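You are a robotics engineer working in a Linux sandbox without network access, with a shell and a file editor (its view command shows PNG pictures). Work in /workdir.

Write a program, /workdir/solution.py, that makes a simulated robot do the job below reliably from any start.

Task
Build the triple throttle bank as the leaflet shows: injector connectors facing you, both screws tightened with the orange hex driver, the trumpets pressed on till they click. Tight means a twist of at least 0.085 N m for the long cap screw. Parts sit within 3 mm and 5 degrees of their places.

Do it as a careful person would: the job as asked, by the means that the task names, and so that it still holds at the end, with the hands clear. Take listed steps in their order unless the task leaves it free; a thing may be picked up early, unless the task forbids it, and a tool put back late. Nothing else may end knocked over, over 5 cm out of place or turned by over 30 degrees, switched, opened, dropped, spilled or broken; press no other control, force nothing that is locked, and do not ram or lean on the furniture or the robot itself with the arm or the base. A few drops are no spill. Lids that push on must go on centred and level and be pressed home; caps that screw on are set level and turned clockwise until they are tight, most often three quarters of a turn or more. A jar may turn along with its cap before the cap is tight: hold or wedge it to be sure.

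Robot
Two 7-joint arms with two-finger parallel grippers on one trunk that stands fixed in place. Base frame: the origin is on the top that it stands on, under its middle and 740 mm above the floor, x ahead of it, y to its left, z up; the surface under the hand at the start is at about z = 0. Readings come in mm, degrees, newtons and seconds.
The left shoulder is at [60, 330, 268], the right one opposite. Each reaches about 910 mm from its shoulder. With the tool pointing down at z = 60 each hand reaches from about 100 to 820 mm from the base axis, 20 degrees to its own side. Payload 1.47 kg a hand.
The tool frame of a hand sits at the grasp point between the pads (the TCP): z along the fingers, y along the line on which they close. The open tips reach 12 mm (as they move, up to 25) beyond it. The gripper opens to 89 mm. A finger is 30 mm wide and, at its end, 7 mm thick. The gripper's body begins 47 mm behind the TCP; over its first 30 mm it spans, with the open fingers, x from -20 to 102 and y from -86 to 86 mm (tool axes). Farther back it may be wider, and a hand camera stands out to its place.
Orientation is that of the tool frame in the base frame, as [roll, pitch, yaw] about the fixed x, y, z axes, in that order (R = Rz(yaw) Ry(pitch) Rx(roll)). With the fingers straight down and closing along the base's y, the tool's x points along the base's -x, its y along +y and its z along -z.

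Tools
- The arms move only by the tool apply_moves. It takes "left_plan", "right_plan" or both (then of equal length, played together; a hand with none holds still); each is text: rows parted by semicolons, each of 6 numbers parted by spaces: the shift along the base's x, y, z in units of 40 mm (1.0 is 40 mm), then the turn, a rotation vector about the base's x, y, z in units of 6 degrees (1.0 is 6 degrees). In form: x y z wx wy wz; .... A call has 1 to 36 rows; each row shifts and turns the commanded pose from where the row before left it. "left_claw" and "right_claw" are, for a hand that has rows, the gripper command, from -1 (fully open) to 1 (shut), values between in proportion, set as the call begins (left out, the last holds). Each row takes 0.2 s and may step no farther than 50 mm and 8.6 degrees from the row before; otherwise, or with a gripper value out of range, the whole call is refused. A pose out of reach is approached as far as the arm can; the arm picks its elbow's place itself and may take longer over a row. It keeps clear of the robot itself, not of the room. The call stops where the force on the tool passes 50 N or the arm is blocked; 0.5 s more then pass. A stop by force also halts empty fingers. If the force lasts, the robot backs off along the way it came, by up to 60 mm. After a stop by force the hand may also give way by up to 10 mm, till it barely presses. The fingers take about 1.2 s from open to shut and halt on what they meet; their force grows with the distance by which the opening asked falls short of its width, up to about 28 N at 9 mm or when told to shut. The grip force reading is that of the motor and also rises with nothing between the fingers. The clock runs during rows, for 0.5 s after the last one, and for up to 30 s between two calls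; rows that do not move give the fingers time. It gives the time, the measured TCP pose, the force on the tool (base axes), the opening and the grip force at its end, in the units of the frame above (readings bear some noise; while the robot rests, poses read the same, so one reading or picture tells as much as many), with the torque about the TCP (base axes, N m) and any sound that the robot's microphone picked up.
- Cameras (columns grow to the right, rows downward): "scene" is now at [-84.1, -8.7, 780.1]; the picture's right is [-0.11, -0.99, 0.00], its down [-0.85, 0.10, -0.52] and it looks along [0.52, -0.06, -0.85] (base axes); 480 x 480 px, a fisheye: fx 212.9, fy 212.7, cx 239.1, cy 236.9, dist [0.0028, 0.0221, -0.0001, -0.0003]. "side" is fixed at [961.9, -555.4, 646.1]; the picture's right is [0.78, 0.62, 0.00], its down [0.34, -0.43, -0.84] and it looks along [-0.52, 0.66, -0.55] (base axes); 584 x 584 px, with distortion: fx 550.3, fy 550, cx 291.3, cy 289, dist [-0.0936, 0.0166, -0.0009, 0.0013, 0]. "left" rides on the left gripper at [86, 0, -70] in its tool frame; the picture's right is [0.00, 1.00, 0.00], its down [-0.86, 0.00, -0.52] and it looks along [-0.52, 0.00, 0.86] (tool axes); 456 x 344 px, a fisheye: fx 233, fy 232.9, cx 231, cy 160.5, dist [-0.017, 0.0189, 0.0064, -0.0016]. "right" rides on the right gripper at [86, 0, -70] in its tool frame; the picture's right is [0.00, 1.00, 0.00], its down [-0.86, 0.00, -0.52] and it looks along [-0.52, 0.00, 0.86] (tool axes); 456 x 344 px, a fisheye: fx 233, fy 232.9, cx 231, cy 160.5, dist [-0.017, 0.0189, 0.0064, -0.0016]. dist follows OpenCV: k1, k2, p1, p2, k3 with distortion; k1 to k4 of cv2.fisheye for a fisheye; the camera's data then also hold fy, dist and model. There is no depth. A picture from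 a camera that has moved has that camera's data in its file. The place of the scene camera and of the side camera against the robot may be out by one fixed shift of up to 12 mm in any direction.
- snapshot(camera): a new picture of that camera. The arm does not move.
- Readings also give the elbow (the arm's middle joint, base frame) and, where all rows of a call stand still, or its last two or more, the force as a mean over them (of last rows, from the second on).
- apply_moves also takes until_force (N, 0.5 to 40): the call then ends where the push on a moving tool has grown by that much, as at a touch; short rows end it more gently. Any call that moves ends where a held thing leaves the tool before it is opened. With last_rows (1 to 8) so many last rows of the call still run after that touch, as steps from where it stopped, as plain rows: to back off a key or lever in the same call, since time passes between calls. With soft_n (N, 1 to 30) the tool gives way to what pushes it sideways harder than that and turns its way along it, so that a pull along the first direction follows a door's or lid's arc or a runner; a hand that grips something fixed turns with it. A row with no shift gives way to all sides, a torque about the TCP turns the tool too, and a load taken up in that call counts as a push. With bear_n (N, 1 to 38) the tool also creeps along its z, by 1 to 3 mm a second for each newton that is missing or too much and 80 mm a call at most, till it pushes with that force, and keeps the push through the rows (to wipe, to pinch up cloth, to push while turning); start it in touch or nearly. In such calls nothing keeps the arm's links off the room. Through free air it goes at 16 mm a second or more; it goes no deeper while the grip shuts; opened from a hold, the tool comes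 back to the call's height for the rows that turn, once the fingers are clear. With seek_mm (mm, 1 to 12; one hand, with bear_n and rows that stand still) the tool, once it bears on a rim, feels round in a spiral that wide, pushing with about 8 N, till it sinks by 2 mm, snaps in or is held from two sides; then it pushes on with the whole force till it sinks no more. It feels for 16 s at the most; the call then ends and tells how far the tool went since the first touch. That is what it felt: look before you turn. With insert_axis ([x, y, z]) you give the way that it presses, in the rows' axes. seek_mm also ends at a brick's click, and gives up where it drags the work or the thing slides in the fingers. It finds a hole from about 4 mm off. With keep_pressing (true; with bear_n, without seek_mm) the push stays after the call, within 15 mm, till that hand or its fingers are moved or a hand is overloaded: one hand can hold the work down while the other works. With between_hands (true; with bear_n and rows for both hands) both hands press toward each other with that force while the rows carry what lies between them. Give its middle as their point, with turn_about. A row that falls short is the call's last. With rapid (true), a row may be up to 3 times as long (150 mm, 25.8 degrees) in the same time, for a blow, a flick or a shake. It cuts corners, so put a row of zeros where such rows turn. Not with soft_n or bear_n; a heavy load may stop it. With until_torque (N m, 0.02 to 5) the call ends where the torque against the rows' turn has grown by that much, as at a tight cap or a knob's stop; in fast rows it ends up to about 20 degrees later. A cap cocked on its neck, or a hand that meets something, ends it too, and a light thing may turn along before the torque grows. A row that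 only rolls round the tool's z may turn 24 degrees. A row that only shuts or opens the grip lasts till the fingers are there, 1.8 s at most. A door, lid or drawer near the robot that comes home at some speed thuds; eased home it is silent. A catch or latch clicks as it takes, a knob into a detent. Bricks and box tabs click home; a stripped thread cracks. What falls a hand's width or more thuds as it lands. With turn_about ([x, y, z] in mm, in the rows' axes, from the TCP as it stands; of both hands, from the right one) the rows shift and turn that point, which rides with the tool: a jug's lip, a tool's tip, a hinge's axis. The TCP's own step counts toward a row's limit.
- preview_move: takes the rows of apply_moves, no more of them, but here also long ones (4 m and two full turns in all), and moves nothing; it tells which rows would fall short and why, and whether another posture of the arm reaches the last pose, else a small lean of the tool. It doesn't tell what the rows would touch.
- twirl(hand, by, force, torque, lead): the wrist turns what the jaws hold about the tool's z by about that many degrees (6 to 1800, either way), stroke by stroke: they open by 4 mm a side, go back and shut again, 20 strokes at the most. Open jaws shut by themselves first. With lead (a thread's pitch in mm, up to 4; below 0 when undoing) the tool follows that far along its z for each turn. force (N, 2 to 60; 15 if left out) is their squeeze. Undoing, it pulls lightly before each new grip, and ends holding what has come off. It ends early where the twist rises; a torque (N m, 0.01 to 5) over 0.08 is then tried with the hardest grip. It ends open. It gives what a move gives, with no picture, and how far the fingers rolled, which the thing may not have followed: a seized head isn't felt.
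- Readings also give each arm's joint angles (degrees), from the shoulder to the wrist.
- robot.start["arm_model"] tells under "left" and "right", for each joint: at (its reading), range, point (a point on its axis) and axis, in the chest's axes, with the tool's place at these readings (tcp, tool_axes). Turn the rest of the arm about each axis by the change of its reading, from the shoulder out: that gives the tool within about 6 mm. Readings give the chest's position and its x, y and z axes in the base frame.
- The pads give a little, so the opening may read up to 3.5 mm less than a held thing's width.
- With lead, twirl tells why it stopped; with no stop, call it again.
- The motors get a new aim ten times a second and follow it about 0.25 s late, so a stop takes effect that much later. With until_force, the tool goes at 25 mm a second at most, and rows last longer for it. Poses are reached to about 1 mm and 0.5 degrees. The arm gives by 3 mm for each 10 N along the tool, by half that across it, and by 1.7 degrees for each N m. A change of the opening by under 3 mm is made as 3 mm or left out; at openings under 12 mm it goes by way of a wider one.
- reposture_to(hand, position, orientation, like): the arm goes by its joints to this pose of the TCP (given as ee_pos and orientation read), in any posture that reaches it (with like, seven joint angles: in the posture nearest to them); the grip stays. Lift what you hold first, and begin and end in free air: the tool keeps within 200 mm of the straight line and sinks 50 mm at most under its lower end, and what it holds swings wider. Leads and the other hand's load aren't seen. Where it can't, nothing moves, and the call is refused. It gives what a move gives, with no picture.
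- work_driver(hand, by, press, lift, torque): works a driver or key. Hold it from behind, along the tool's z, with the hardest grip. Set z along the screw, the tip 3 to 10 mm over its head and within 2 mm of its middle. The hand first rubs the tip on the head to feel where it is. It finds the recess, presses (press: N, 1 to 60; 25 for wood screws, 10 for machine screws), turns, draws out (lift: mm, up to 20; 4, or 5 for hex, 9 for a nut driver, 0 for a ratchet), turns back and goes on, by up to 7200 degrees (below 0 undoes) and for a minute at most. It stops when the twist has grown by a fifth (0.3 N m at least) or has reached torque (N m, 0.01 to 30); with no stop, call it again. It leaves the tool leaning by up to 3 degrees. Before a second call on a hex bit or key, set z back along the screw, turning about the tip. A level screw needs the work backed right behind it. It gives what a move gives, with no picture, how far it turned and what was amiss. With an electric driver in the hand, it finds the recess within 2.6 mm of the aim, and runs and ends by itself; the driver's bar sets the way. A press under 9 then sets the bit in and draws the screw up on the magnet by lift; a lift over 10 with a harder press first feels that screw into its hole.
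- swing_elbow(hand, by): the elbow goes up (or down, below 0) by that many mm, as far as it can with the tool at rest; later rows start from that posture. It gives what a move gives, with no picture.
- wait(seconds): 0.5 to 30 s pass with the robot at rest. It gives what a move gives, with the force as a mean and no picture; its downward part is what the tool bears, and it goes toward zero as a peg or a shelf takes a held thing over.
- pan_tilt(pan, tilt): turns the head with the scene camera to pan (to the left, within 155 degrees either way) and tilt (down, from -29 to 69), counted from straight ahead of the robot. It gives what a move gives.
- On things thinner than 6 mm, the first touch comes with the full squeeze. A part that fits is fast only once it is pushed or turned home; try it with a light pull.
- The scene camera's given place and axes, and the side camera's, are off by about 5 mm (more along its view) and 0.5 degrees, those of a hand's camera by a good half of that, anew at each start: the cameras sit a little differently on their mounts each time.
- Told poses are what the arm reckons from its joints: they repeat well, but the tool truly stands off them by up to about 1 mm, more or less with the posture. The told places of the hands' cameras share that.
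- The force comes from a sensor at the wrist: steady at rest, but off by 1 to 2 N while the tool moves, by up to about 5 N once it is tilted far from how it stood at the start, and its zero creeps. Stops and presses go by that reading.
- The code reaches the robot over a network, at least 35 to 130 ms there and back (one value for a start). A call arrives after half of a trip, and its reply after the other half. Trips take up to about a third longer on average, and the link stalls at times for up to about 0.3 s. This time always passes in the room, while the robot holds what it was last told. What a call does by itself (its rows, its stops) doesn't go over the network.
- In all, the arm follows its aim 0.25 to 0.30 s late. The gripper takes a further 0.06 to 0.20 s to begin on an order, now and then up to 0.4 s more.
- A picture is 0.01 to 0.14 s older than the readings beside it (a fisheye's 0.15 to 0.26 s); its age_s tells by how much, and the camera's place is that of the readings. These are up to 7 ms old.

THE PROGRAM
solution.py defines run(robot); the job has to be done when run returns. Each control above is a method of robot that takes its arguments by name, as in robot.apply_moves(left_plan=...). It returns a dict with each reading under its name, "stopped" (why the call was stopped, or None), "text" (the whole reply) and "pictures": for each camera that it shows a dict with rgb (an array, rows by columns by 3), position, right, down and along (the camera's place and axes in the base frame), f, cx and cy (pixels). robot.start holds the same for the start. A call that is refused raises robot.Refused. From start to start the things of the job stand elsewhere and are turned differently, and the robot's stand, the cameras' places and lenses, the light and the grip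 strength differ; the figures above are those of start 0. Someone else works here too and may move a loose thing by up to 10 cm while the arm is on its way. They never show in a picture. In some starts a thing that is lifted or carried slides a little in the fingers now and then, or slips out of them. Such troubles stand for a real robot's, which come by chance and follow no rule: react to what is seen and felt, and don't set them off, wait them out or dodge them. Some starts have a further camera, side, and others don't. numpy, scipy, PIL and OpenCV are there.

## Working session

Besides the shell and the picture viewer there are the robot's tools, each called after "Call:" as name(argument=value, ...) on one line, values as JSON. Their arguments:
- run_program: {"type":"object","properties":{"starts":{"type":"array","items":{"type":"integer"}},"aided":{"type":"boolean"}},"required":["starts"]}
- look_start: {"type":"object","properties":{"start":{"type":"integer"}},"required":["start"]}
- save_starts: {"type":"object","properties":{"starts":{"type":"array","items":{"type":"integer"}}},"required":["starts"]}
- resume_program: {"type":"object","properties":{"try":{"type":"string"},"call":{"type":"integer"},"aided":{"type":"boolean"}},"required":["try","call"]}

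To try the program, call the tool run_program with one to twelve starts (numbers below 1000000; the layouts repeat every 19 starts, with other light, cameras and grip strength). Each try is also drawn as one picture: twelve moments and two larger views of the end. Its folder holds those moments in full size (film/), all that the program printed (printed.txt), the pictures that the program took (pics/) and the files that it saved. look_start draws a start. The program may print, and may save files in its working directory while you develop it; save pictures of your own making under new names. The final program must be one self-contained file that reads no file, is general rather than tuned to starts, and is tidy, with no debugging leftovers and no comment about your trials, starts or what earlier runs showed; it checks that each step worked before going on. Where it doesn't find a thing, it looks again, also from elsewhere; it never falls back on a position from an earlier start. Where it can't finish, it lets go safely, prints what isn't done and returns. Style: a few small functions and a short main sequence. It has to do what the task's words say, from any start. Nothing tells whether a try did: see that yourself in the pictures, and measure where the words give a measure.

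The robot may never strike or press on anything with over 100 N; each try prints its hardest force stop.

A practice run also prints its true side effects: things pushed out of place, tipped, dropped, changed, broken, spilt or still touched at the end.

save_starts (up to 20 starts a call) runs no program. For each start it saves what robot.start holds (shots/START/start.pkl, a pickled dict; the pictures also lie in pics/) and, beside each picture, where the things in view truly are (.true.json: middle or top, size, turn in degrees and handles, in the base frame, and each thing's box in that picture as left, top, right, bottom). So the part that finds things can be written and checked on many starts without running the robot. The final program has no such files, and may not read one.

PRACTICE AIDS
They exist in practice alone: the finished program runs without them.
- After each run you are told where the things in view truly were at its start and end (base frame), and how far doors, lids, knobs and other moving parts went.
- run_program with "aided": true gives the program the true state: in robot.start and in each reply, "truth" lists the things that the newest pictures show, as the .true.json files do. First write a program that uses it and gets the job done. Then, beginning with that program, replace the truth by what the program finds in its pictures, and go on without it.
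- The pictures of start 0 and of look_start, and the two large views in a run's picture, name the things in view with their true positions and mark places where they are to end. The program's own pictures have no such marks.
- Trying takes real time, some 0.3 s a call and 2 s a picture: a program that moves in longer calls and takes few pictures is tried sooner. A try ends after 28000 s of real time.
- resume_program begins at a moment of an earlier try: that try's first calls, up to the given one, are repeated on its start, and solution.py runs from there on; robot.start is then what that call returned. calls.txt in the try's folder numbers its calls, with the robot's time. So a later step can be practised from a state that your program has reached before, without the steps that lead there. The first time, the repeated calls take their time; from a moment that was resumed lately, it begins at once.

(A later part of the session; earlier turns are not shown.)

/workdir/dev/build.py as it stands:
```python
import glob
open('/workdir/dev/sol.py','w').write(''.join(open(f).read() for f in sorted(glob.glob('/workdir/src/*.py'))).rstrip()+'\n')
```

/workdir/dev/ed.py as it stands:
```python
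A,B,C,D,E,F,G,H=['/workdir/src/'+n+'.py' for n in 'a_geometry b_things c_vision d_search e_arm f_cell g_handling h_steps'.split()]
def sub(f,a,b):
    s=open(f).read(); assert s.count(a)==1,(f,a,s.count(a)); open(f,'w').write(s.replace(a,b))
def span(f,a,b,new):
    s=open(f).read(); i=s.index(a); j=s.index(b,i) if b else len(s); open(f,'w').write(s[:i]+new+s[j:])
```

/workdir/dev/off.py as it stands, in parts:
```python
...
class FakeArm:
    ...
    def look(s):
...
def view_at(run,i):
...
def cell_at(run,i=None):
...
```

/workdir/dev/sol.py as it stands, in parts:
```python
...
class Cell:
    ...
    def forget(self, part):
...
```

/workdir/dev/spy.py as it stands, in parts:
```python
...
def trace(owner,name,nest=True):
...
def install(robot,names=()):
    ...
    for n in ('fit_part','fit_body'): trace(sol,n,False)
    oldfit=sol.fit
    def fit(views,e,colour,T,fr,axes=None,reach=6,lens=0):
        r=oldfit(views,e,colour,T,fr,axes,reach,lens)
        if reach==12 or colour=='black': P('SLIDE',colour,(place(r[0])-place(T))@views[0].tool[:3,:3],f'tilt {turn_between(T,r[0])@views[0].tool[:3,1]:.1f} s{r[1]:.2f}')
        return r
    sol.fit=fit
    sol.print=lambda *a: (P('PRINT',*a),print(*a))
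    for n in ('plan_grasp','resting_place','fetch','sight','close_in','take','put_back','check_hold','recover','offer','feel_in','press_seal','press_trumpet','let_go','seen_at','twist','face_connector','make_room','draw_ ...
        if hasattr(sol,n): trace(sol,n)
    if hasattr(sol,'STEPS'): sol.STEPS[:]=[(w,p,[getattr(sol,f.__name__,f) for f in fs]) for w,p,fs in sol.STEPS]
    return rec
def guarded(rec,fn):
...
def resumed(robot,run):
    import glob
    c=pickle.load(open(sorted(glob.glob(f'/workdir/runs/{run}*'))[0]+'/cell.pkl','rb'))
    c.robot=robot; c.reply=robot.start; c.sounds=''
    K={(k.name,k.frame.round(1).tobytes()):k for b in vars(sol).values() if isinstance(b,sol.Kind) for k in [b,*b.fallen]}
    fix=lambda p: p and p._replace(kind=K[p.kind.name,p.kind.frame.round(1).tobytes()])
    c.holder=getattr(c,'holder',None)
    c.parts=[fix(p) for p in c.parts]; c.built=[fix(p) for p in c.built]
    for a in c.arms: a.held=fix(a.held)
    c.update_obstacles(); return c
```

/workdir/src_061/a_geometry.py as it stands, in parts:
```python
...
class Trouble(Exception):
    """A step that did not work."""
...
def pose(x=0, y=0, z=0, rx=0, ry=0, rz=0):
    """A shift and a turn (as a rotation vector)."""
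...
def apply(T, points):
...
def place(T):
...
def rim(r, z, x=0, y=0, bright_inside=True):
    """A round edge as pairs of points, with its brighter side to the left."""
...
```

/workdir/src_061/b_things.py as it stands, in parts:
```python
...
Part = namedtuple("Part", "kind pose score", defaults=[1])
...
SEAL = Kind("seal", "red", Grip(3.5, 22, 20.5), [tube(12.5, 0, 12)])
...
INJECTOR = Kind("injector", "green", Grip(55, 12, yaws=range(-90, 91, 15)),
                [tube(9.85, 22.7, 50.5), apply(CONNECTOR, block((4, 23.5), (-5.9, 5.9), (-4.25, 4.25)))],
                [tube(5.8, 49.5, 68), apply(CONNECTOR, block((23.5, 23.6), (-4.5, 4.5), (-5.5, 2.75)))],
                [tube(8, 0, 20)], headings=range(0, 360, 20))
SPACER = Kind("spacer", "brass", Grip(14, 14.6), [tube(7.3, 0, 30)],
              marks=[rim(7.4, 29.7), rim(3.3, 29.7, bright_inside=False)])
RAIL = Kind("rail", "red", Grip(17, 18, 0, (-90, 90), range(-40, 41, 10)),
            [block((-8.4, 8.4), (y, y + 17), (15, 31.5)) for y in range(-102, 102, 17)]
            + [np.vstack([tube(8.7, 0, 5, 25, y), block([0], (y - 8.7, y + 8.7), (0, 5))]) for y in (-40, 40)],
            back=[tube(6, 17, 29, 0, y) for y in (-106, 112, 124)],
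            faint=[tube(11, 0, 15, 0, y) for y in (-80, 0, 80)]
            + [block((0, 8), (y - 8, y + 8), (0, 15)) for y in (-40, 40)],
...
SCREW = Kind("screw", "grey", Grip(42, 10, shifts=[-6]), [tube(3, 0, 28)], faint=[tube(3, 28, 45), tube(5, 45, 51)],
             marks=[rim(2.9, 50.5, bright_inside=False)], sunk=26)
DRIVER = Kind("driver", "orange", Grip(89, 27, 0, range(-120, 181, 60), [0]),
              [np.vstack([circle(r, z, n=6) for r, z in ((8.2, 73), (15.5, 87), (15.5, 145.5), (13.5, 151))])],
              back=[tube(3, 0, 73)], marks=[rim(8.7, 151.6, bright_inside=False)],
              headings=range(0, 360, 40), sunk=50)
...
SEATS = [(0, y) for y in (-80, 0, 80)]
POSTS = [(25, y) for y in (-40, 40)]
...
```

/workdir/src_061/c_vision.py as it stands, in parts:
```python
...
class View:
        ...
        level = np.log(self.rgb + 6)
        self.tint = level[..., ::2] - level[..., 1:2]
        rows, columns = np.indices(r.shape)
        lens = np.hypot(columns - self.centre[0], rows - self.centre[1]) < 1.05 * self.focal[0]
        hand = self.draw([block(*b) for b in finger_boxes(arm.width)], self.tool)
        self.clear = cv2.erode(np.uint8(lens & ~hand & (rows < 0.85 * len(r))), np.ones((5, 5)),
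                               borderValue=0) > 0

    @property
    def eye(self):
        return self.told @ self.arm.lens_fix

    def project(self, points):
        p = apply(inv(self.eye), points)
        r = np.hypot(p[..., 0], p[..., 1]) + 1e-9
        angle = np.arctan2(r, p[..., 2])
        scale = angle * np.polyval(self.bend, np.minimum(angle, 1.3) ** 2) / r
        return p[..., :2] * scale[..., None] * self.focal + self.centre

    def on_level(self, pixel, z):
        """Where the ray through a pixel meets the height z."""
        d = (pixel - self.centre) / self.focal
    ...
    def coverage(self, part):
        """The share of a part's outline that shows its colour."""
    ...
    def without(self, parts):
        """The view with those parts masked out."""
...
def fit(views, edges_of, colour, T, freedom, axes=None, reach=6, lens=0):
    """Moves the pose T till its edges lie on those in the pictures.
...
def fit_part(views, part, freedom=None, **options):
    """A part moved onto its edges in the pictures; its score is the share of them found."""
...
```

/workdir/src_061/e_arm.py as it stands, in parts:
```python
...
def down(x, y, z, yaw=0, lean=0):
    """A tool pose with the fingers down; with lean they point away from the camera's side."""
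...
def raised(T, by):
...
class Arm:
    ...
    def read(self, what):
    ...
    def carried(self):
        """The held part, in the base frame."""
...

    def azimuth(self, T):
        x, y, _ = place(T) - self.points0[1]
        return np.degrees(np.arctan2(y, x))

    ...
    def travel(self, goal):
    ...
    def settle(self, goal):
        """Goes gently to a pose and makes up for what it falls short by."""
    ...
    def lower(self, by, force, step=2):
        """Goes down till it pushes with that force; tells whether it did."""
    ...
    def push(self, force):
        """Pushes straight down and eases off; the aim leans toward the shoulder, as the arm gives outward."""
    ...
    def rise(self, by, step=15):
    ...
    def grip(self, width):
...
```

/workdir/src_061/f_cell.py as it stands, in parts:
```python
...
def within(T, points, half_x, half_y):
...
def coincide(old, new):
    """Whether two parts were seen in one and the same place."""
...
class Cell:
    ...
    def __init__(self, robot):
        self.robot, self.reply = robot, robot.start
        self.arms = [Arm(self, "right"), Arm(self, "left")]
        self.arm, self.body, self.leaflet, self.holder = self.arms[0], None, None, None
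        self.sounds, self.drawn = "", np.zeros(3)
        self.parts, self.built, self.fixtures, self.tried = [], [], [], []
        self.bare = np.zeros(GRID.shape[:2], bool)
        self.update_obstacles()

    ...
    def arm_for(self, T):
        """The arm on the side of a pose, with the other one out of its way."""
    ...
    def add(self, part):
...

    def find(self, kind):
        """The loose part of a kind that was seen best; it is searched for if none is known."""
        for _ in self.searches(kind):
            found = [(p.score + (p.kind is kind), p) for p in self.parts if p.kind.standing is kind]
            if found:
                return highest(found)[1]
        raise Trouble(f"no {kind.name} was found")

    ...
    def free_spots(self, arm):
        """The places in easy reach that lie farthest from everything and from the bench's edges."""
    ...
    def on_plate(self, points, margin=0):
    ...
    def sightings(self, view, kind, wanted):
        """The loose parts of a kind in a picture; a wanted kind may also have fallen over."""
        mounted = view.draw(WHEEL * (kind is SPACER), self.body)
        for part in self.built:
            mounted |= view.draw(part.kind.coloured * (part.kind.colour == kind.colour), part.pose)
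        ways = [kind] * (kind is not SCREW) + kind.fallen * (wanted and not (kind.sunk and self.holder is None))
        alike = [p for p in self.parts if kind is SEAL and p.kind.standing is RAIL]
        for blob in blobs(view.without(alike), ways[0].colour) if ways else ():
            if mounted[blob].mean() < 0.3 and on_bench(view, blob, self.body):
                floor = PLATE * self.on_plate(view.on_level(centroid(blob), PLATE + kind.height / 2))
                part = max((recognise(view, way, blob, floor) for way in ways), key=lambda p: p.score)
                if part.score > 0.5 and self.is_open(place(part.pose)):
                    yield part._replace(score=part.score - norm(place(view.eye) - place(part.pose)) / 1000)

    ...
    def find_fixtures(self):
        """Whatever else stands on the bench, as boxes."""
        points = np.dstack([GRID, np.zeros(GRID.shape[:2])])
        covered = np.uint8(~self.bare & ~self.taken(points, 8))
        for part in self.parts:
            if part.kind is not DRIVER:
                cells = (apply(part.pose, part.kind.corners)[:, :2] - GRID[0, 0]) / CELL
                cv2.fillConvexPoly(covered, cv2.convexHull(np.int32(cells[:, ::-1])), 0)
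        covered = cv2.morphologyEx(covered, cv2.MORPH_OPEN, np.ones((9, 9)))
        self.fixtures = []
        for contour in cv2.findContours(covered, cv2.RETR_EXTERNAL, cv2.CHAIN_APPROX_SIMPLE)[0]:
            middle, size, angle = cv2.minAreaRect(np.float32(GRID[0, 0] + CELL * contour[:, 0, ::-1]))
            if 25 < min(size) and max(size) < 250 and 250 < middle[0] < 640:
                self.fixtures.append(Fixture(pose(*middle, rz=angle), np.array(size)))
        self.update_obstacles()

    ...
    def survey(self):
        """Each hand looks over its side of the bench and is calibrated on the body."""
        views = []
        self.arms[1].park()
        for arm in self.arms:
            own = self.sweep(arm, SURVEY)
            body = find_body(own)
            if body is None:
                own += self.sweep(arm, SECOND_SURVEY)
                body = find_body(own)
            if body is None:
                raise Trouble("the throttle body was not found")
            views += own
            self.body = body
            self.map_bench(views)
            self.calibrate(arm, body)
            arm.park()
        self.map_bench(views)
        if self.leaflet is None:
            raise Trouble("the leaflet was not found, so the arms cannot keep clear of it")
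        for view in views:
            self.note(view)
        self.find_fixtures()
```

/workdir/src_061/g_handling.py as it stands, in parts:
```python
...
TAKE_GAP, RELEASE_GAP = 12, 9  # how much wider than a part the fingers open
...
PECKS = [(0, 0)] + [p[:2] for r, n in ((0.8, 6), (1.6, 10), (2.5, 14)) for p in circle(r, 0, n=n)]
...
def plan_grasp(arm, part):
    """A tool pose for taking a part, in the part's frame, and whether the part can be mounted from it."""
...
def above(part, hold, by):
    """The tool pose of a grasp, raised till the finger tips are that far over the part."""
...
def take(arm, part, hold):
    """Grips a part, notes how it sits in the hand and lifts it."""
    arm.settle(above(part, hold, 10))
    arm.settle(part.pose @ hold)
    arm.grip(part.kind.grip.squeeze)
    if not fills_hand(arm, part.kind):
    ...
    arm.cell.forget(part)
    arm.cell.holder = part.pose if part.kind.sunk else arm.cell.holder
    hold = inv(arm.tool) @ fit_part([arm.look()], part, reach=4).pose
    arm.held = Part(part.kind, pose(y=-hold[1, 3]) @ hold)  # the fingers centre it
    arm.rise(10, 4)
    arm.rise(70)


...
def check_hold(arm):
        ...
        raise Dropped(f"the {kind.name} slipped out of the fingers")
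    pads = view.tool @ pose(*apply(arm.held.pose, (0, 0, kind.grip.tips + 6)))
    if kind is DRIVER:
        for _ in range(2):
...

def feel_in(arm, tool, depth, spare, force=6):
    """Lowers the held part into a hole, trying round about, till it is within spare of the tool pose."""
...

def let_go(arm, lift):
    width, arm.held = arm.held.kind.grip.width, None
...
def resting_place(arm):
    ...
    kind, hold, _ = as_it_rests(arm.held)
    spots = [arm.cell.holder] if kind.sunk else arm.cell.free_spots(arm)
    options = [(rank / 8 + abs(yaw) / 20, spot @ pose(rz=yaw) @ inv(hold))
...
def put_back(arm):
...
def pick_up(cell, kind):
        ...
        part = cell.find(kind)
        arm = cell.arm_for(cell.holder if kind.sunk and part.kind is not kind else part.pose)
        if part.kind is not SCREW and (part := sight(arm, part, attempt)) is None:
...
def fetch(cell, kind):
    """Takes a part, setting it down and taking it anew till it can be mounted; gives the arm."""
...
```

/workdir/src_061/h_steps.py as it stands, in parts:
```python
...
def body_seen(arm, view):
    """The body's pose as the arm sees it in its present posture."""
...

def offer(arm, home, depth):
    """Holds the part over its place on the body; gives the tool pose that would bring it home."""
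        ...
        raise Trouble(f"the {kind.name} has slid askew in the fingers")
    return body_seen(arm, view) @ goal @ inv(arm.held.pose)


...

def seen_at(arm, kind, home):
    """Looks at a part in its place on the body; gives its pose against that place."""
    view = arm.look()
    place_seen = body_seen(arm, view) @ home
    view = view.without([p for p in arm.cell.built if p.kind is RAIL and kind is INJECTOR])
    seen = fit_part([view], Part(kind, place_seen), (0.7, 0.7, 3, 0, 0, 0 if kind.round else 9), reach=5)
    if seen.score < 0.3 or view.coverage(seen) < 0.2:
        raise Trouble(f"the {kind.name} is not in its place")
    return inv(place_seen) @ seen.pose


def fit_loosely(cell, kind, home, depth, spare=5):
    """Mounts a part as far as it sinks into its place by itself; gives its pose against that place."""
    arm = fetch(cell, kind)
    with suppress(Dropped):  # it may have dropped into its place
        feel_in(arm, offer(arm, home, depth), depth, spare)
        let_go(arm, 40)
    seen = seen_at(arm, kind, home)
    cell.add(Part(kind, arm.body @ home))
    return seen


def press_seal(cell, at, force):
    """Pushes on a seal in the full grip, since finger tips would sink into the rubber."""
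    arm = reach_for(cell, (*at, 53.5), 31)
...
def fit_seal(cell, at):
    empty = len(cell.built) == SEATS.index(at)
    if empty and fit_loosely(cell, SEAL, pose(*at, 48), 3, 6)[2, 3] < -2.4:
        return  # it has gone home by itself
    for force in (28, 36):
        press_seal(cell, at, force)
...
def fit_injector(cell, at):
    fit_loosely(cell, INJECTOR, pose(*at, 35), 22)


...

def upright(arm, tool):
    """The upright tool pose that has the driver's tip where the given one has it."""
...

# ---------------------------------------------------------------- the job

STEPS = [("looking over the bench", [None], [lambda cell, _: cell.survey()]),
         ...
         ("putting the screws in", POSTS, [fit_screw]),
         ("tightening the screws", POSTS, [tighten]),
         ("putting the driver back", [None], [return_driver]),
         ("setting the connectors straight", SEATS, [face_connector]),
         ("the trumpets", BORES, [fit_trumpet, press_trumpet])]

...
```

```bash
cd /workdir/dev && cat > e62.py <<'E'
from ed import *
# holders
sub(F,"""        self.arm, self.body, self.leaflet, self.holder = self.arms[0], None, None, None
""","""        self.arm, self.body, self.leaflet = self.arms[0], None, None
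""")
sub(F,"        self.parts, self.built, self.fixtures, self.tried = [], [], [], []\n","        self.parts, self.built, self.fixtures, self.tried = [], [], [], []\n        self.holders = {SCREW: [], DRIVER: []}\n")
sub(F,'''    def find(self, kind):''','''    def mounted(self, kind, at):
        return any(p.kind is kind and within(self.body @ pose(*at), place(p.pose), 10, 10) for p in self.built)

    def note_holder(self, part):
        if part.kind.sunk and not self.on_plate(place(part.pose)):
            self.holders[part.kind].insert(0, part)

    def holder(self, kind):
        """Where a kind of part last stood in a holder that is empty now."""
        return min(self.holders[kind], key=lambda h: any(p.kind is kind and coincide(p, h) for p in self.parts)).pose

    def find(self, kind):''')
sub(F,"kind.fallen * (wanted and not (kind.sunk and self.holder is None))","kind.fallen * (wanted and self.holders.get(kind) != [])")
sub(F,"""        self.find_fixtures()


""","""        for part in self.parts:
            self.note_holder(part)
        self.find_fixtures()


""")
sub(G,"""    arm.cell.holder = part.pose if part.kind.sunk else arm.cell.holder
""","""    arm.cell.note_holder(part)
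""")
sub(G,"spots = [arm.cell.holder] if kind.sunk else arm.cell.free_spots(arm)","spots = [arm.cell.holder(kind)] if kind.sunk else arm.cell.free_spots(arm)")
sub(G,"cell.arm_for(cell.holder if kind.sunk and part.kind is not kind else part.pose)","cell.arm_for(cell.holder(kind) if kind.sunk and part.kind is not kind else part.pose)")
# swivel
sub(G,"""    pads = view.tool @ pose(*apply(arm.held.pose, (0, 0, kind.grip.tips + 6)))
""","""    pads = arm.pads
""")
sub(E,'''    def azimuth(self, T):''','''    @property
    def pads(self):
        """The tool's axes where the pads touch the held part."""
        return self.tool @ pose(*apply(self.held.pose, (0, 0, self.held.kind.grip.tips + 6)))

    def azimuth(self, T):''')
span(G,"def feel_in(","def let_go(",'''def follow_swivel(arm):
    """Looks how far a screw has swivelled between the pads, as it does each time that it meets a rim."""
    T, share = fit([arm.look()], SCREW.edges, SCREW.colour, arm.carried.pose, (0, 0, 0, 0, 3, 0), arm.pads, 5)
    if share > 0.5:
        arm.held = Part(SCREW, inv(arm.tool) @ T)


def feel_in(arm, tool, depth, spare):
    """Lowers the held part into a hole, trying round about, till it is within spare of the tool pose."""
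    kind, goal, hover = arm.held.kind, tool @ arm.held.pose, depth + 4
    for shift in PECKS[:17:2] if kind is SCREW else PECKS:
        tool = pose(*shift) @ goal @ inv(arm.held.pose)
        arm.settle(raised(tool, hover))
        arm.lower(hover + 2, 6, 1.5)
        short = arm.tool[2, 3] - tool[2, 3]
        if short < spare:
            return
        hover = max(depth, short) + 3
        arm.rise(hover - short + 10 * (kind is SCREW), 5)
        if kind is SCREW:
            follow_swivel(arm)
    raise Trouble(f"the {kind.name} does not go in")


''')
# steps
sub(H,'''def offer(arm, home, depth):''','''def under_tab(view, T):
    """A screw's place, moved to where the hole in the rail's tab shows."""
    seen, share = fit([view], lambda *_: rim(3.6, 38.5, bright_inside=False), RAIL.colour, T,
                      (1.5, 1.5, 0, 0, 0, 0), reach=4)
    return seen if share > 0.7 else T


def offer(arm, home, depth):''')
sub(H,"""    return body_seen(arm, view) @ goal @ inv(arm.held.pose)
""","""    goal = body_seen(arm, view) @ goal
    return (under_tab(view, goal) if kind is SCREW else goal) @ inv(arm.held.pose)
""")
span(H,"def seen_at(","def press_seal(",'''def seen_at(arm, kind, home):
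    """Looks at a part in its place on the body; gives its pose against that place."""
    view = arm.look()
    place_seen = body_seen(arm, view) @ home
    view = view.without([p for p in arm.cell.built if p.kind is RAIL and kind is INJECTOR])
    seen = fit_part([view], Part(kind, place_seen), (0.7, 0.7, 3, 0, 0, 0 if kind.round else 9), reach=5)
    if seen.score < 0.3 or view.coverage(seen) < 0.2:
        raise Trouble(f"the {kind.name} is not in its place")
    return inv(place_seen) @ seen.pose


def fit_loosely(cell, kind, home, depth, spare=5, force=0):
    """Mounts a part as far as it sinks into its place by itself, or with a push."""
    arm = fetch(cell, kind)
    with suppress(Dropped):  # it may have dropped into its place
        feel_in(arm, offer(arm, home, depth), depth, spare)
        if force:
            arm.push(force)
        let_go(arm, 40)
    seen_at(arm, kind, home)
    cell.add(Part(kind, arm.body @ home))


''')
sub(H,"""    empty = len(cell.built) == SEATS.index(at)
    if empty and fit_loosely(cell, SEAL, pose(*at, 48), 3, 6)[2, 3] < -2.4:
        return  # it has gone home by itself
""","""    if not cell.mounted(SEAL, at):
        fit_loosely(cell, SEAL, pose(*at, 48), 3, 6)
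""")
sub(H,"    fit_loosely(cell, INJECTOR, pose(*at, 35), 22)\n","    fit_loosely(cell, INJECTOR, pose(*at, 35), 22, force=21)  # the push settles the seal under it\n")
sub(H,'''def upright(arm, tool):''','''MOUNTS = {SEAL: (SEATS, fit_seal), INJECTOR: (SEATS, fit_injector), SPACER: (POSTS, fit_spacer),
          RAIL: ([(0, 0)], fit_rail), SCREW: (POSTS, fit_screw)}


def still_in_place(cell):
    """The mounted parts that show from the front, under those that came after them."""
    cell.arm.travel(cell.arm.body @ down(25, 0, 175))
    view = cell.arm.look()
    return [part for n, part in enumerate(cell.built, 1) if view.without(cell.built[n:]).coverage(part) > 0.1]


def take_off(cell):
    """Lifts the part that was mounted last off the body and sets it down."""
    arm, part = cell.arm, cell.built[-1]
    hold, _ = plan_grasp(arm, part)
    if hold is None:
        raise Trouble(f"the {part.kind.name} cannot be taken off")
    arm.grip(part.kind.grip.width + TAKE_GAP)
    arm.travel(above(part, hold, 30))
    part = fit_part([arm.look()], part, reach=4)
    cell.built.pop()
    take(arm, part, hold)
    put_back(arm)


def mend(cell, _):
    """Mounts anew any part that has left its place, after taking off those that come after it."""
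    for _ in range(12):
        cell.built = still_in_place(cell)
        empty = [(kind, at) for kind, (places, _) in MOUNTS.items() for at in places if not cell.mounted(kind, at)]
        if not empty:
            return
        kind, at = empty[0]
        cell.find(kind)
        while list(MOUNTS).index(cell.built[-1].kind) > list(MOUNTS).index(kind):
            take_off(cell)
        MOUNTS[kind][1](cell, at)
    raise Trouble("the parts do not stay in their places")


def upright(arm, tool):''')
sub(H,'''# ---------------------------------------------------------------- the job
''','''def check_all(cell, _):
    if len(still_in_place(cell)) < len(cell.built):
        raise Trouble("a part has left its place")


# ---------------------------------------------------------------- the job
''')
sub(H,'''         ("tightening the screws",''','''         ("checking the loose parts", [None], [mend]),
         ("tightening the screws",''')
sub(H,'''[fit_trumpet, press_trumpet])]''','''[fit_trumpet, press_trumpet]),
         ("finding every part in its place at the end", [None], [check_all])]''')
E
python3 e62.py && python3 build.py && python3 lint.py && cat > aud.py <<'E'
from off import *
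import re,collections
np.set_printoptions(precision=2)
P=collections.defaultdict(list); N=collections.defaultdict(list)
for f in sorted(glob.glob('/workdir/runs/0[345]*/trace.txt')):
    run=f.split('/')[-2]
    if run[:3] not in ('036','049','050','051','052','054'): continue
    txt=open(f).read().split('\n'); idx=[]; st=None
    for l in txt:
        if m:=re.search(r'> seen_at \w+ (\w+)',l): st=m[1]
        elif st and (m:=re.search(r'#(\d+) look',l)): idx.append((st,int(m[1]))); st=None
    c=cell_at(run) if idx else None
    sc=[i for k,i in idx if k=='screw']
    if len(sc)<2 or len(c.built)<14: continue
    v=view_at(run,sc[-1]); B=c.built[:11]
    r=[v.without(B[n:]).coverage(p) for n,p in enumerate(B,1)]
    print(run,place(inv(c.body)@v.tool).round(),np.array(r))
E
python3 aud.py
```

```text
lines 1569 max len 117
long fit 37
['# The mix of R, G, B that brings a colour out, and its bounds in (log R/G, log B/G).', "# The finger tips' height on a part, its width, the opening asked, and the turns and shifts to choose from.", '# one end may rest on something', "# the height of the body's base plate", '# a sign hangs behind the robot', '# with a load the robot declines wider swings of a joint, or takes ways of its own', '# driving swings the shoulder inward', '# out from under something', '# how far ahead and aside things can lie', '# the length of the block that the screws stand in', '# finger tips at this height pass over all loose parts but the driver', '# how much wider than a part the fingers open', '# Ways to put the finger tips on a part, as (lean, shift, roll); leaning further would ground the camera.', "# of the fingers' lower corner", '# it touches something of its colour', '# it gets a look from another side', '# the fingers centre it', '# the ground behind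 it is too dark', '# N m, twice what the screws need', '# it may have dropped into its place', '# it has rolled onto its edge and is held by its faces', '# the push settles the seal under it', '# at that height the bit shows against the rail', '# a poor picture may defeat a fit']
036_start2 [ 32.  40. 163.] [0.86 0.49 0.54 0.77 0.72 0.8  0.71 0.76 0.88 0.31 0.46]
036_start8 [ 32.  40. 164.] [0.63 0.73 0.65 0.84 0.83 0.87 0.88 0.99 0.88 0.31 0.42]
036_start9 [ 31.  41. 164.] [0.72 0.69 0.53 0.76 0.75 0.82 0.71 0.83 0.88 0.28 0.47]
049_start27 [ 31.  41. 163.] [0.85 0.76 0.61 0.81 0.77 0.79 0.8  0.84 0.89 0.3  0.41]
049_start28 [ 30.  40. 163.] [0.78 0.49 0.65 0.81 0.83 0.8  0.91 0.86 0.89 0.34 0.44]
049_start30 [ 31.  41. 163.] [0.79 0.66 0.49 0.83 0.85 0.79 0.96 0.89 0.89 0.32 0.36]
049_start31 [ 32.  40. 163.] [0.89 0.75 0.74 0.81 0.74 0.76 0.84 0.86 0.9  0.32 0.32]
049_start32 [ 32.  41. 163.] [0.69 0.61 0.57 0.78 0.72 0.76 0.72 0.8  0.88 0.34 0.37]
050_start29 [ 31.  39. 164.] [0.79 0.68 0.53 0.78 0.71 0.73 0.73 0.73 0.87 0.31 0.27]
050_start33 [ 31.  40. 163.] [0.82 0.66 0.72 0.79 0.73 0.8  0.82 0.89 0.91 0.39 0.37]
050_start35 [ 31.  40. 163.] [0.53 0.68 0.45 0.83 0.86 0.86 0.77 0.99 0.87 0.4  0.4 ]
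050_start36 [ 31.  40. 163.] [0.86 0.49 0.71 0.79 0.77 0.79 0.78 0.88 0.89 0.37 0.37]
050_start37 [ 31.  41. 164.] [0.55 0.41 0.35 0.81 0.84 0.75 0.82 0.84 0.89 0.39 0.41]
052_start38 [ 30.  40. 163.] [0.78 0.75 0.61 0.83 0.83 0.84 0.8  0.92 0.9  0.36 0.35]
052_start40 [ 31.  40. 163.] [0.56 0.52 0.44 0.77 0.78 0.74 0.63 0.69 0.88 0.35 0.36]
052_start41 [ 32.  40. 162.] [0.82 0.49 0.62 0.8  0.81 0.8  0.89 0.8  0.88 0.43 0.35]
052_start42 [ 31.  40. 164.] [0.62 0.74 0.67 0.87 0.81 0.85 0.89 0.99 0.89 0.35 0.34]
052_start43 [ 32.  40. 164.] [0.35 0.41 0.36 0.74 0.65 0.71 0.59 0.58 0.88 0.38 0.42]
054_start55 [ 32.  40. 163.] [0.68 0.55 0.41 0.87 0.83 0.77 0.94 0.81 0.88 0.31 0.38]
```

```bash
cd /workdir/dev && cat > e63.py <<'E'
from ed import *
span(H,"def still_in_place(","def upright(",'''def still_in_place(cell):
    """The mounted parts that show under those that came after them; the driver tells of the screws."""
    views = []
    for y in (-30, 30):
        cell.arm.travel(cell.arm.body @ down(30, y, 175))
        views.append(cell.arm.look())
    return [part for n, part in enumerate(cell.built, 1)
            if part.kind is SCREW or any(view.without(cell.built[n:]).coverage(part) > 0.15 for view in views)]


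def take_off(cell):
    """Lifts the part that was mounted last off the body and sets it down."""
    arm, part = cell.arm_for(cell.holder(SCREW)), cell.built[-1]
    hold, _ = plan_grasp(arm, part)
    if hold is None:
        raise Trouble(f"the {part.kind.name} cannot be taken off")
    arm.grip(part.kind.grip.width + TAKE_GAP)
    arm.travel(above(part, hold, 30))
    take(arm, fit_part([arm.look()], part, reach=4), hold)
    cell.built.pop()
    put_back(arm)


def mend(cell, _):
    """Mounts anew any part that has left its place, after taking off those that come after it."""
    for _ in range(12):
        cell.built = still_in_place(cell)
        empty = [(kind, at) for kind, (places, _) in MOUNTS.items() for at in places if not cell.mounted(kind, at)]
        if not empty:
            return
        kind, at = empty[0]
        cell.find(kind)
        while any(part.kind in list(MOUNTS)[list(MOUNTS).index(kind) + 1:] for part in cell.built):
            take_off(cell)
        MOUNTS[kind][1](cell, at)
    raise Trouble("the parts do not stay in their places")


''')
E
python3 e63.py && python3 build.py && python3 lint.py | head -3 && sed -i "s/'make_room','draw_out',/'make_room','draw_out','under_tab','follow_swivel','take_off','still_in_place',/" spy.py && python3 - <<'E'
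s=open('/workdir/dev/spy.py').read()
s=s.replace("    c.holder=getattr(c,'holder',None)\n","    c.__dict__.pop('holder',None); c.holders={SCREW:[],DRIVER:[]}\n")
s=s.replace("if reach==12 or colour=='black':","if reach==12 or colour=='black' or fr[4]==3:")
open('/workdir/dev/spy.py','w').write(s)
E
cat > ../solution.py <<'E'
import sys; sys.path.insert(0,'/workdir/dev')
import sol, spy
from sol import *
def go(robot):
    y0=[t for t in robot.start['truth'] if 'driver' in t['name']]
    first=y0[0]['centre'][1]>400 if y0 else True
    kind,at0=(SPACER,POSTS[1]) if first else (INJECTOR,SEATS[0])
    old=sol.fit_loosely; done=[]
    def fl(cell,k,home,*a,**kw):
        if k is kind and not done and norm(place(home)[:2]-at0)<1:
            done.append(1); cell.forget(cell.find(k)); cell.add(Part(k,cell.arm.body@home)); return
        return old(cell,k,home,*a,**kw)
    sol.fit_loosely=fl
    ut=sol.under_tab; offs=[(2.4,0),(-1.6,1.6),(-2.4,0),(0,-2.2)]
    sol.under_tab=lambda v,T: pose(*(offs.pop(0) if offs else (0,0)))@ut(v,T)
    sol.run(robot)
def run(robot): spy.guarded(spy.install(robot), go)
E
```

```text
lines 1571 max len 117
long fit 37
['# The mix of R, G, B that brings a colour out, and its bounds in (log R/G, log B/G).', "# The finger tips' height on a part, its width, the opening asked, and the turns and shifts to choose from.", '# one end may rest on something', "# the height of the body's base plate", '# a sign hangs behind the robot', '# with a load the robot declines wider swings of a joint, or takes ways of its own', '# driving swings the shoulder inward', '# out from under something', '# how far ahead and aside things can lie', '# the length of the block that the screws stand in', '# finger tips at this height pass over all loose parts but the driver',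 '# how much wider than a part the fingers open', '# Ways to put the finger tips on a part, as (lean, shift, roll); leaning further would ground the camera.', "# of the fingers' lower corner", '# it touches something of its colour', '# it gets a look from another side', '# the fingers centre it', '# the ground behind it is too dark', '# N m, twice what the screws need', '# it may have dropped into its place', '# it has rolled onto its edge and is held by its faces', '# the push settles the seal under it', '# at that height the bit shows against the rail', '# a poor picture may defeat a fit']
```

Call:
run_program(starts=[57,59], aided=true)

```text
start 57: the program ran to its end; ended at 1779 s after 1089 calls; force stops 0; side effects: none; picture: runs/062_start57/film.png
truly, at the start (base frame, mm): seat seal middle [520.0, -141.0, 6.0], turned 170.0 degrees; rail injector middle [486.0, -298.0, 34.0], turned 125.0 degrees; seat seal middle [526.0, -53.0, 6.0], turned -125.0 degrees; rail injector middle [448.0, -90.0, 34.0], turned 101.0 degrees; seat seal middle [607.0, -121.0, 6.0], turned 161.0 degrees; rail injector middle [300.0, -252.0, 34.0], turned -69.0 degrees; rail spacer middle [560.0, 48.0, 15.0], turned -28.0 degrees; rail spacer middle [385.0, -102.0, 15.0], turned -65.0 degrees; fuel rail middle [617.0, 83.0, 16.0], turned 91.0 degrees; long cap screw middle [490.0, 303.0, 30.0], turned 90.0 degrees; long cap screw middle [490.0, 347.0, 30.0], turned 90.0 degrees; intake trumpet middle [409.0, 280.0, 23.0], turned 95.0 degrees; intake trumpet middle [471.0, 534.0, 23.0], turned 142.0 degrees; intake trumpet middle [527.0, 221.0, 23.0], turned -44.0 degrees; triple bank leaflet middle [227.0, 3.0, 133.0], turned 83.0 degrees; large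 hex driver middle [570.0, 425.0, 80.0], turned 90.0 degrees
truly, at the end (base frame, mm): seat seal middle [450.0, 155.0, 51.0], turned 155.0 degrees; rail injector middle [457.0, 155.0, 69.0], turned 90.0 degrees; seat seal middle [450.0, 75.0, 51.0], turned -129.0 degrees; rail injector middle [457.0, -5.0, 69.0], turned 91.0 degrees; seat seal middle [450.0, -5.0, 51.0], turned 144.0 degrees; rail injector middle [457.0, 75.0, 69.0], turned 91.0 degrees; rail spacer middle [475.0, 35.0, 75.0], turned 2.0 degrees; rail spacer middle [475.0, 115.0, 75.0], turned -159.0 degrees; fuel rail middle [462.0, 87.0, 106.0], turned 90.0 degrees; long cap screw middle [475.0, 35.0, 76.0], turned 68.0 degrees; long cap screw middle [475.0, 115.0, 76.0], turned -3.0 degrees; intake trumpet middle [400.0, 75.0, 98.0], turned 49.0 degrees; intake trumpet middle [400.0, -5.0, 98.0], turned 130.0 degrees; intake trumpet middle [400.0, 155.0, 98.0], turned -29.0 degrees; large hex driver middle [568.0, 425.0, 80.0], turned 91.0 degrees

start 59: the program ran to its end; ended at 948 s after 804 calls; force stops 3, the hardest at 117 N; side effects: none; picture: runs/062_start59/film.png
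truly, at the start (base frame, mm): seat seal middle [481.0, -207.0, 6.0], turned 26.0 degrees; rail injector middle [482.0, -442.0, 34.0], turned 102.0 degrees; seat seal middle [616.0, -122.0, 6.0], turned -103.0 degrees; rail injector middle [610.0, -223.0, 34.0], turned 153.0 degrees; seat seal middle [221.0, -348.0, 6.0], turned -172.0 degrees; rail injector middle [299.0, -462.0, 34.0], turned -89.0 degrees; rail spacer middle [581.0, -294.0, 15.0], turned 137.0 degrees; rail spacer middle [526.0, -110.0, 15.0], turned 101.0 degrees; fuel rail middle [604.0, 64.0, 16.0], turned 94.0 degrees; long cap screw middle [490.0, 203.0, 30.0], turned 90.0 degrees; long cap screw middle [490.0, 247.0, 30.0], turned 90.0 degrees; intake trumpet middle [426.0, 152.0, 23.0], turned -34.0 degrees; intake trumpet middle [285.0, 290.0, 23.0], turned 53.0 degrees; intake trumpet middle [390.0, 268.0, 23.0], turned 78.0 degrees; large hex driver middle [570.0, 325.0, 80.0], turned 90.0 degrees; triple bank leaflet middle [228.0, -74.0, 133.0], turned 97.0 degrees
truly, at the end (base frame, mm): seat seal middle [450.0, -25.0, 51.0], turned -77.0 degrees; rail injector middle [457.0, 54.0, 69.0], turned 87.0 degrees; seat seal middle [450.0, -105.0, 51.0], turned -119.0 degrees; rail injector middle [457.0, -25.0, 69.0], turned 91.0 degrees; seat seal middle [450.0, 54.0, 51.0], turned -180.0 degrees; rail injector middle [299.0, -462.0, 34.0], turned -89.0 degrees; rail spacer middle [475.0, 15.0, 75.0], turned 138.0 degrees; rail spacer middle [476.0, -65.0, 75.0], turned 90.0 degrees; fuel rail middle [461.0, -13.0, 106.0], turned 90.0 degrees; long cap screw middle [475.0, 15.0, 82.0], turned 93.0 degrees; long cap screw middle [475.0, -65.0, 82.0], turned 75.0 degrees; intake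 trumpet middle [426.0, 152.0, 23.0], turned -34.0 degrees; intake trumpet middle [285.0, 290.0, 23.0], turned 53.0 degrees; intake trumpet middle [390.0, 268.0, 23.0], turned 78.0 degrees; large hex driver middle [570.0, 325.0, 80.0], turned 90.0 degrees
Trouble: the right hand has no free way to [ 330. -299.  136.].
Trouble: the screw slipped out of the fingers.
Trouble: the screw slipped out of the fingers.
Trouble: the screw slipped out of the fingers.
Trouble: the screw slipped out of the fingers.
Trouble: the rail slipped out of the fingers.
Trouble: the rail slipped out of the fingers.
Trouble: the rail slipped out of the fingers.
Trouble: the rail slipped out of the fingers.
Trouble: the rail slipped out of the fingers.
Trouble: the rail slipped out of the fingers.
Not done: checking the loose parts, tightening the screws, putting the driver back, setting the connectors straight, the trumpets, finding every part in its place at the end
```

```bash
cd /workdir && cp dev/sol.py my/sol_062.py && cp solution.py my/exp_skip.py && cp runs/056_start56/solution.py solution.py && md5sum solution.py && f=runs/062_start59/trace.txt; n=$(grep -n "> still_in_place" $f | head -1 | cut -d: -f1); tail -n +$n $f | cut -c1-230 | sed 's/^ *//' | head -120
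```

```text
70393d22f1914758bca3d8f72b9acd68  solution.py
> still_in_place 
#568 698s repos l [479.9 -54.8 175.3 h-0.1] F [ 0.  -0.1  1.3] w 18.4  
#570 look TRUE spacer [475.0, -65.0, 75.0] y89.0 t0 TRUE screw [475.0, -65.0, 82.0] y89.0 t0
#571 700s repos l [479.7 6.2 174.5 h-0.1] F [0.  0.4 1.2] w 18.4  
#573 look TRUE spacer [475.0, 15.0, 75.0] y138.0 t0 TRUE rail [461.0, -13.0, 106.0] y91.0 t3 TRUE screw [475.0, 15.0, 82.0] y104.0 t0
< still_in_place (seal[450.1 -105.7 48.0 h-0.1] s1.00 seal[450.2 -25.7 48.0 h-0.1] s1.00 seal[450.3 54.3 48.0 h-0.1] s1.00 injector[450.2 -25.7 35.0 h-0.1] s1.00 injector[450.3 54.3 35.0 h-0.1] s1.00 spacer[475.2 -65.7 60.0 h-0.1]
#574 703s repos l [419.4 471.1 319.6 h0.0] F [-0.1  0.   1.1] w 18.4  
#575 705s repos r [490.1 -0.3 209.8 h0.3] F [ 0.3  0.3 -0.2] w 23.7  
#577 look TRUE spacer [475.0, 15.0, 75.0] y138.0 t0 TRUE screw [475.0, 15.0, 82.0] y104.0 t0
= fit_part () trumpet[285.0 291.3 -0.0 h0.0] s1.00 -> trumpet[284.9 291.4 -0.0 h0.0] s0.89
= fit_part () trumpet[390.9 268.4 -0.0 h-0.0] s1.00 -> trumpet[390.8 268.4 -0.0 h-0.0] s0.92
= fit_part () trumpet[426.0 152.0 -0.0 h0.0] s1.00 -> trumpet[426.0 152.0 -0.0 h0.0] s0.82
= fit_part () injector[304.3 -468.0 0.0 h166.2] s1.00 -> injector[303.5 -468.5 0.0 h168.7] s0.98
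= fit_part () fallen injector[263.4 -509.3 -0.0 h105.6] s1.00 -> fallen injector[262.9 -509.8 0.0 h105.8] s0.80
= fit_part () fallen injector[265.7 -510.4 0.0 h153.4] s1.00 -> fallen injector[265.4 -511.1 0.0 h151.8] s0.82
= fit_part () fallen injector[279.9 -506.6 0.0 h-35.5] s1.00 -> fallen injector[276.5 -511.3 0.0 h-40.8] s0.62
= fit_part () spacer[437.4 -31.5 12.0 h-0.0] s1.00 -> spacer[437.3 -32.2 12.0 h-0.0] s0.36
> take_off 
#578 709s repos r [419.8 -471.6 319.6 h0.0] F [ 0.4 -0.1 -0.3] w 23.7  
> plan_grasp left screw[474.5 15.2 56.5 h0.0] s1.00
< plan_grasp ([6.0 -0.0 66.9 h-0.0] True)
#579 711s apply l [420.1 470.7 319.8 h0.0] F [0.  0.  1.2] w 21.6 {'left_claw': 0.5056179775280899} 
#580 713s repos l [481.1 16.8 161.9 h-0.1] F [0.1 0.1 1.1] w 21.6  
#582 look TRUE spacer [475.0, 15.0, 75.0] y138.0 t0 TRUE screw [475.0, 15.0, 82.0] y104.0 t0
= fit_part () screw[474.5 15.2 56.5 h0.0] s1.00 -> screw[474.7 15.0 56.5 h0.0] s1.00
> take left screw[474.7 15.0 56.5 h0.0] s1.00 [6.0 -0.0 66.9 h-0.0]
#583 717s apply l [479.8 14.5 142.0 h-0.1] F [-0.1 -0.1  1.2] w 21.6 {'until_force': 8} 
#584 718s apply l [480.0 14.6 141.9 h-0.1] F [-0.1  0.   1.3] w 21.6 {'until_force': 8} 
#585 718s apply l [481.2 15.1 142.9 h-0.1] F [ 0.  -0.1  1.1] w 21.6 {'until_force': 8} 
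#586 719s apply l [481.1 15.0 142.9 h-0.1] F [-0.1  0.   1.2] w 21.6 {'until_force': 8} 
#587 721s apply l [480.3 14.4 122.5 h-0.1] F [0.2 0.2 1.2] w 21.6 {'until_force': 8} 
#588 722s apply l [480.9 15.3 122.9 h-0.1] F [0.  0.2 1.2] w 21.6 {'until_force': 8} 
#589 723s apply l [481.0 15.7 123.9 h0.0] F [-0.2  0.3  1.4] w 9.6 {'left_claw': 1.0} 
#591 look TRUE spacer [475.0, 15.0, 75.0] y138.0 t0 TRUE screw [475.0, 15.0, 82.0] y101.0 t0
= fit_part () screw[474.7 15.0 56.5 h0.0] s1.00 -> screw[473.9 14.9 56.5 h0.0] s0.75
#592 725s apply l [481.0 15.7 123.9 h0.0] F [  8.   -5.7 -15.2] w 9.6  
#593 726s apply l [478.9 15.4 129.3 h-0.1] F [-2.   1.5  5.1] w 8.8  {'stopped': 'stopped in row 3 (left hand): the force on the tool passed its limit at 50 N (the readings are from after the stop); the commanded pose is now t
> put_back left
> resting_place left
< resting_place screw[489.7 203.0 4.0 h-0.0] s1.00
> check_hold left
#596 HELD screw err(tool) [-46.8  47.5  19.9] tilt 0 dyaw  w 0.0
! check_hold the screw slipped out of the fingers
REFUSED reposture_to {'hand': 'left', 'position': [538.8620545164799, 75.42460085964169, 149.31592489831178], 'orientation': [-179.80007823239347, 0.09984073214321487, -0.10000314253591486], 'like': [30.0, 18.36946468670152, -
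! put_back the screw slipped out of the fingers
! take_off the screw slipped out of the fingers
PRINT Trouble: the screw slipped out of the fingers.
> recover 
> still_in_place 
#597 731s repos l [479.4 -54.1 174.0 h0.3] F [-0.2  0.1  1.1] w 0.0  
#599 look TRUE spacer [475.0, -65.0, 75.0] y89.0 t0 TRUE screw [475.0, -65.0, 82.0] y89.0 t0
#600 734s repos l [479.3 5.1 174.7 h0.0] F [ 0.1 -0.4  1.4] w 0.0  
#602 look TRUE spacer [475.0, 15.0, 75.0] y138.0 t0 TRUE rail [461.0, -13.0, 106.0] y91.0 t3 TRUE screw [475.0, 15.0, 82.0] y96.0 t0
< still_in_place (seal[450.1 -105.7 48.0 h-0.1] s1.00 seal[450.2 -25.7 48.0 h-0.1] s1.00 seal[450.3 54.3 48.0 h-0.1] s1.00 injector[450.2 -25.7 35.0 h-0.1] s1.00 injector[450.3 54.3 35.0 h-0.1] s1.00 spacer[475.2 -65.7 60.0 h-0.1]
> take_off 
> plan_grasp left screw[474.6 -64.8 56.5 h0.0] s1.00
< plan_grasp ([5.8 -1.6 66.9 h-15.0] True)
#603 736s apply l [478.9 4.9 174.3 h0.0] F [0.  0.  1.2] w 22.1 {'left_claw': 0.5056179775280899} 
#604 738s repos l [480.7 -65.6 162.1 h-14.8] F [0. 0. 1.] w 22.1  
#606 look TRUE spacer [475.0, -65.0, 75.0] y89.0 t0 TRUE screw [475.0, -65.0, 82.0] y89.0 t0
= fit_part () screw[474.6 -64.8 56.5 h0.0] s1.00 -> screw[474.7 -65.1 56.5 h0.0] s1.00
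> take left screw[474.7 -65.1 56.5 h0.0] s1.00 [5.8 -1.6 66.9 h-15.0]
#607 741s apply l [480.5 -66.1 142.8 h-14.8] F [ 0.  -0.1  1.2] w 22.1 {'until_force': 8} 
#608 742s apply l [480.3 -66.3 142.8 h-14.8] F [ 0.1 -0.2  1.2] w 22.1 {'until_force': 8} 
#609 743s apply l [480.3 -66.3 142.9 h-14.8] F [ 0.  -0.2  1.3] w 22.1 {'until_force': 8} 
#610 744s apply l [479.9 -67.4 141.7 h-14.8] F [ 0.2 -0.1  1.2] w 22.1 {'until_force': 8} 
#611 745s apply l [480.3 -66.2 142.8 h-14.8] F [-0.1 -0.2  1.2] w 22.1 {'until_force': 8} 
#612 746s apply l [480.4 -67.1 122.9 h-14.8] F [0.  0.1 1.3] w 22.1 {'until_force': 8} 
#613 747s apply l [480.6 -67.3 123.1 h-14.8] F [0.  0.  1.4] w 22.1 {'until_force': 8} 
#614 748s apply l [481.1 -66.0 122.9 h-14.8] F [ 0.1 -0.3  1.2] w 22.1 {'until_force': 8} 
#615 749s apply l [480.6 -67.2 123.9 h-14.8] F [-0.1 -0.2  1.2] w 22.1 {'until_force': 8} 
#616 750s apply l [480.8 -67.0 123.7 h-14.8] F [ 0.1 -0.2  1.3] w 22.1 {'until_force': 8} 
#617 751s apply l [481.1 -66.2 123.5 h-14.8] F [0.2 2.3 1.4] w 9.6 {'left_claw': 1.0} 
#619 look TRUE spacer [475.0, -65.0, 75.0] y89.0 t0 TRUE screw [475.0, -65.0, 82.0] y88.0 t0
= fit_part () screw[474.7 -65.1 56.5 h0.0] s1.00 -> screw[473.5 -64.8 56.5 h0.0] s0.92
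#620 754s apply l [481.1 -66.1 123.5 h-14.7] F [  7.3  -4.  -13.8] w 9.6  
> check_hold left
#623 HELD screw err(tool) [ 0.2 -0.9 57.3] tilt 0 dyaw  w 0.0
! check_hold the screw slipped out of the fingers
REFUSED apply_moves {'left_plan': '0.00000 0.00000 0.35000 0.00000 0.00000 0.00000;0.00000 0.00000 0.35000 0.00000 0.00000 0.00000;0.00000 0.00000 0.35000 0.00000 0.00000 0.00000;0.00000 0.00000 0.35000 0.00000 0.00000 0.00000
! take the screw slipped out of the fingers
! take_off the screw slipped out of the fingers
PRINT Trouble: the screw slipped out of the fingers.
> recover 
> still_in_place 
#624 757s repos l [479.3 -53.9 174.8 h0.2] F [ 0.  -0.1  1.4] w 0.0  
#626 look TRUE spacer [475.0, -65.0, 75.0] y89.0 t0 TRUE screw [475.0, -65.0, 82.0] y76.0 t0
#627 760s repos l [478.9 5.5 174.2 h0.0] F [ 0.  -0.2  1.1] w 0.0  
#629 look TRUE spacer [475.0, 15.0, 75.0] y138.0 t0 TRUE rail [461.0, -13.0, 106.0] y91.0 t3 TRUE screw [475.0, 15.0, 82.0] y96.0 t0
< still_in_place (seal[450.1 -105.7 48.0 h-0.1] s1.00 seal[450.2 -25.7 48.0 h-0.1] s1.00 seal[450.3 54.3 48.0 h-0.1] s1.00 injector[450.2 -25.7 35.0 h-0.1] s1.00 injector[450.3 54.3 35.0 h-0.1] s1.00 spacer[475.2 -65.7 60.0 h-0.1]
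> take_off 
> plan_grasp left screw[474.6 -64.8 56.5 h0.0] s1.00
< plan_grasp ([5.8 -1.6 66.9 h-15.0] True)
#630 764s apply l [479.3 5.4 174.3 h0.1] F [ 0.  -0.1  1.3] w 22.1 {'left_claw': 0.5056179775280899} 
#631 765s repos l [480.2 -66.0 162.0 h-15.0] F [ 0.  -0.3  1.2] w 22.1  
#633 look TRUE spacer [475.0, -65.0, 75.0] y89.0 t0 TRUE screw [475.0, -65.0, 82.0] y76.0 t0
= fit_part () screw[474.6 -64.8 56.5 h0.0] s1.00 -> screw[474.8 -65.1 56.5 h0.0] s1.00
> take left screw[474.8 -65.1 56.5 h0.0] s1.00 [5.8 -1.6 66.9 h-15.0]
#634 767s apply l [481.2 -67.4 142.6 h-14.9] F [ 0.  -0.1  1.2] w 22.1 {'until_force': 8} 
#635 768s apply l [479.9 -66.9 142.3 h-14.9] F [ 0.  -0.2  1.1] w 22.1 {'until_force': 8} 
#636 769s apply l [479.9 -66.9 142.3 h-14.9] F [-0.2  0.   1.2] w 22.1 {'until_force': 8} 
#637 770s apply l [481.5 -66.4 142.4 h-14.9] F [ 0.1 -0.1  1.4] w 22.1 {'until_force': 8} 
#638 771s apply l [479.7 -67.1 142.4 h-14.9] F [0.  0.  1.5] w 22.1 {'until_force': 8} 
#639 772s apply l [481.2 -65.9 123.1 h-14.9] F [-0.2 -0.1  1.5] w 22.1 {'until_force': 8} 
#640 773s apply l [480.8 -67.5 123.3 h-14.9] F [-0.3 -0.1  1.4] w 22.1 {'until_force': 8} 
#641 774s apply l [480.8 -67.4 123.1 h-14.9] F [-0.3  0.   1.3] w 22.1 {'until_force': 8} 
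#642 775s apply l [481.5 -66.0 123.2 h-14.9] F [-0.3 -0.1  1.3] w 22.1 {'until_force': 8} 
#643 776s apply l [479.8 -66.8 123.1 h-14.9] F [-0.3  0.   1.2] w 22.1 {'until_force': 8} 
#644 777s apply l [480.0 -66.2 124.2 h-14.9] F [0.  2.4 1.5] w 9.6 {'left_claw': 1.0} 
#646 look TRUE spacer [475.0, -65.0, 75.0] y89.0 t0 TRUE screw [475.0, -65.0, 82.0] y76.0 t0
= fit_part () screw[474.8 -65.1 56.5 h0.0] s1.00 -> screw[473.7 -64.7 56.5 h0.0] s1.00
#647 780s apply l [480.0 -66.1 124.2 h-14.9] F [  6.7  -5.4 -14. ] w 9.6  
> check_hold left
#650 HELD screw err(tool) [ 1.3  0.2 44.6] tilt 0 dyaw  w 0.0
! check_hold the screw slipped out of the fingers
REFUSED apply_moves {'left_plan': '0.00000 0.00000 0.35000 0.00000 0.00000 0.00000;0.00000 0.00000 0.35000 0.00000 0.00000 0.00000;0.00000 0.00000 0.35000 0.00000 0.00000 0.00000;0.00000 0.00000 0.35000 0.00000 0.00000 0.00000
! take the screw slipped out of the fingers
! take_off the screw slipped out of the fingers
PRINT Trouble: the screw slipped out of the fingers.
> recover 
```

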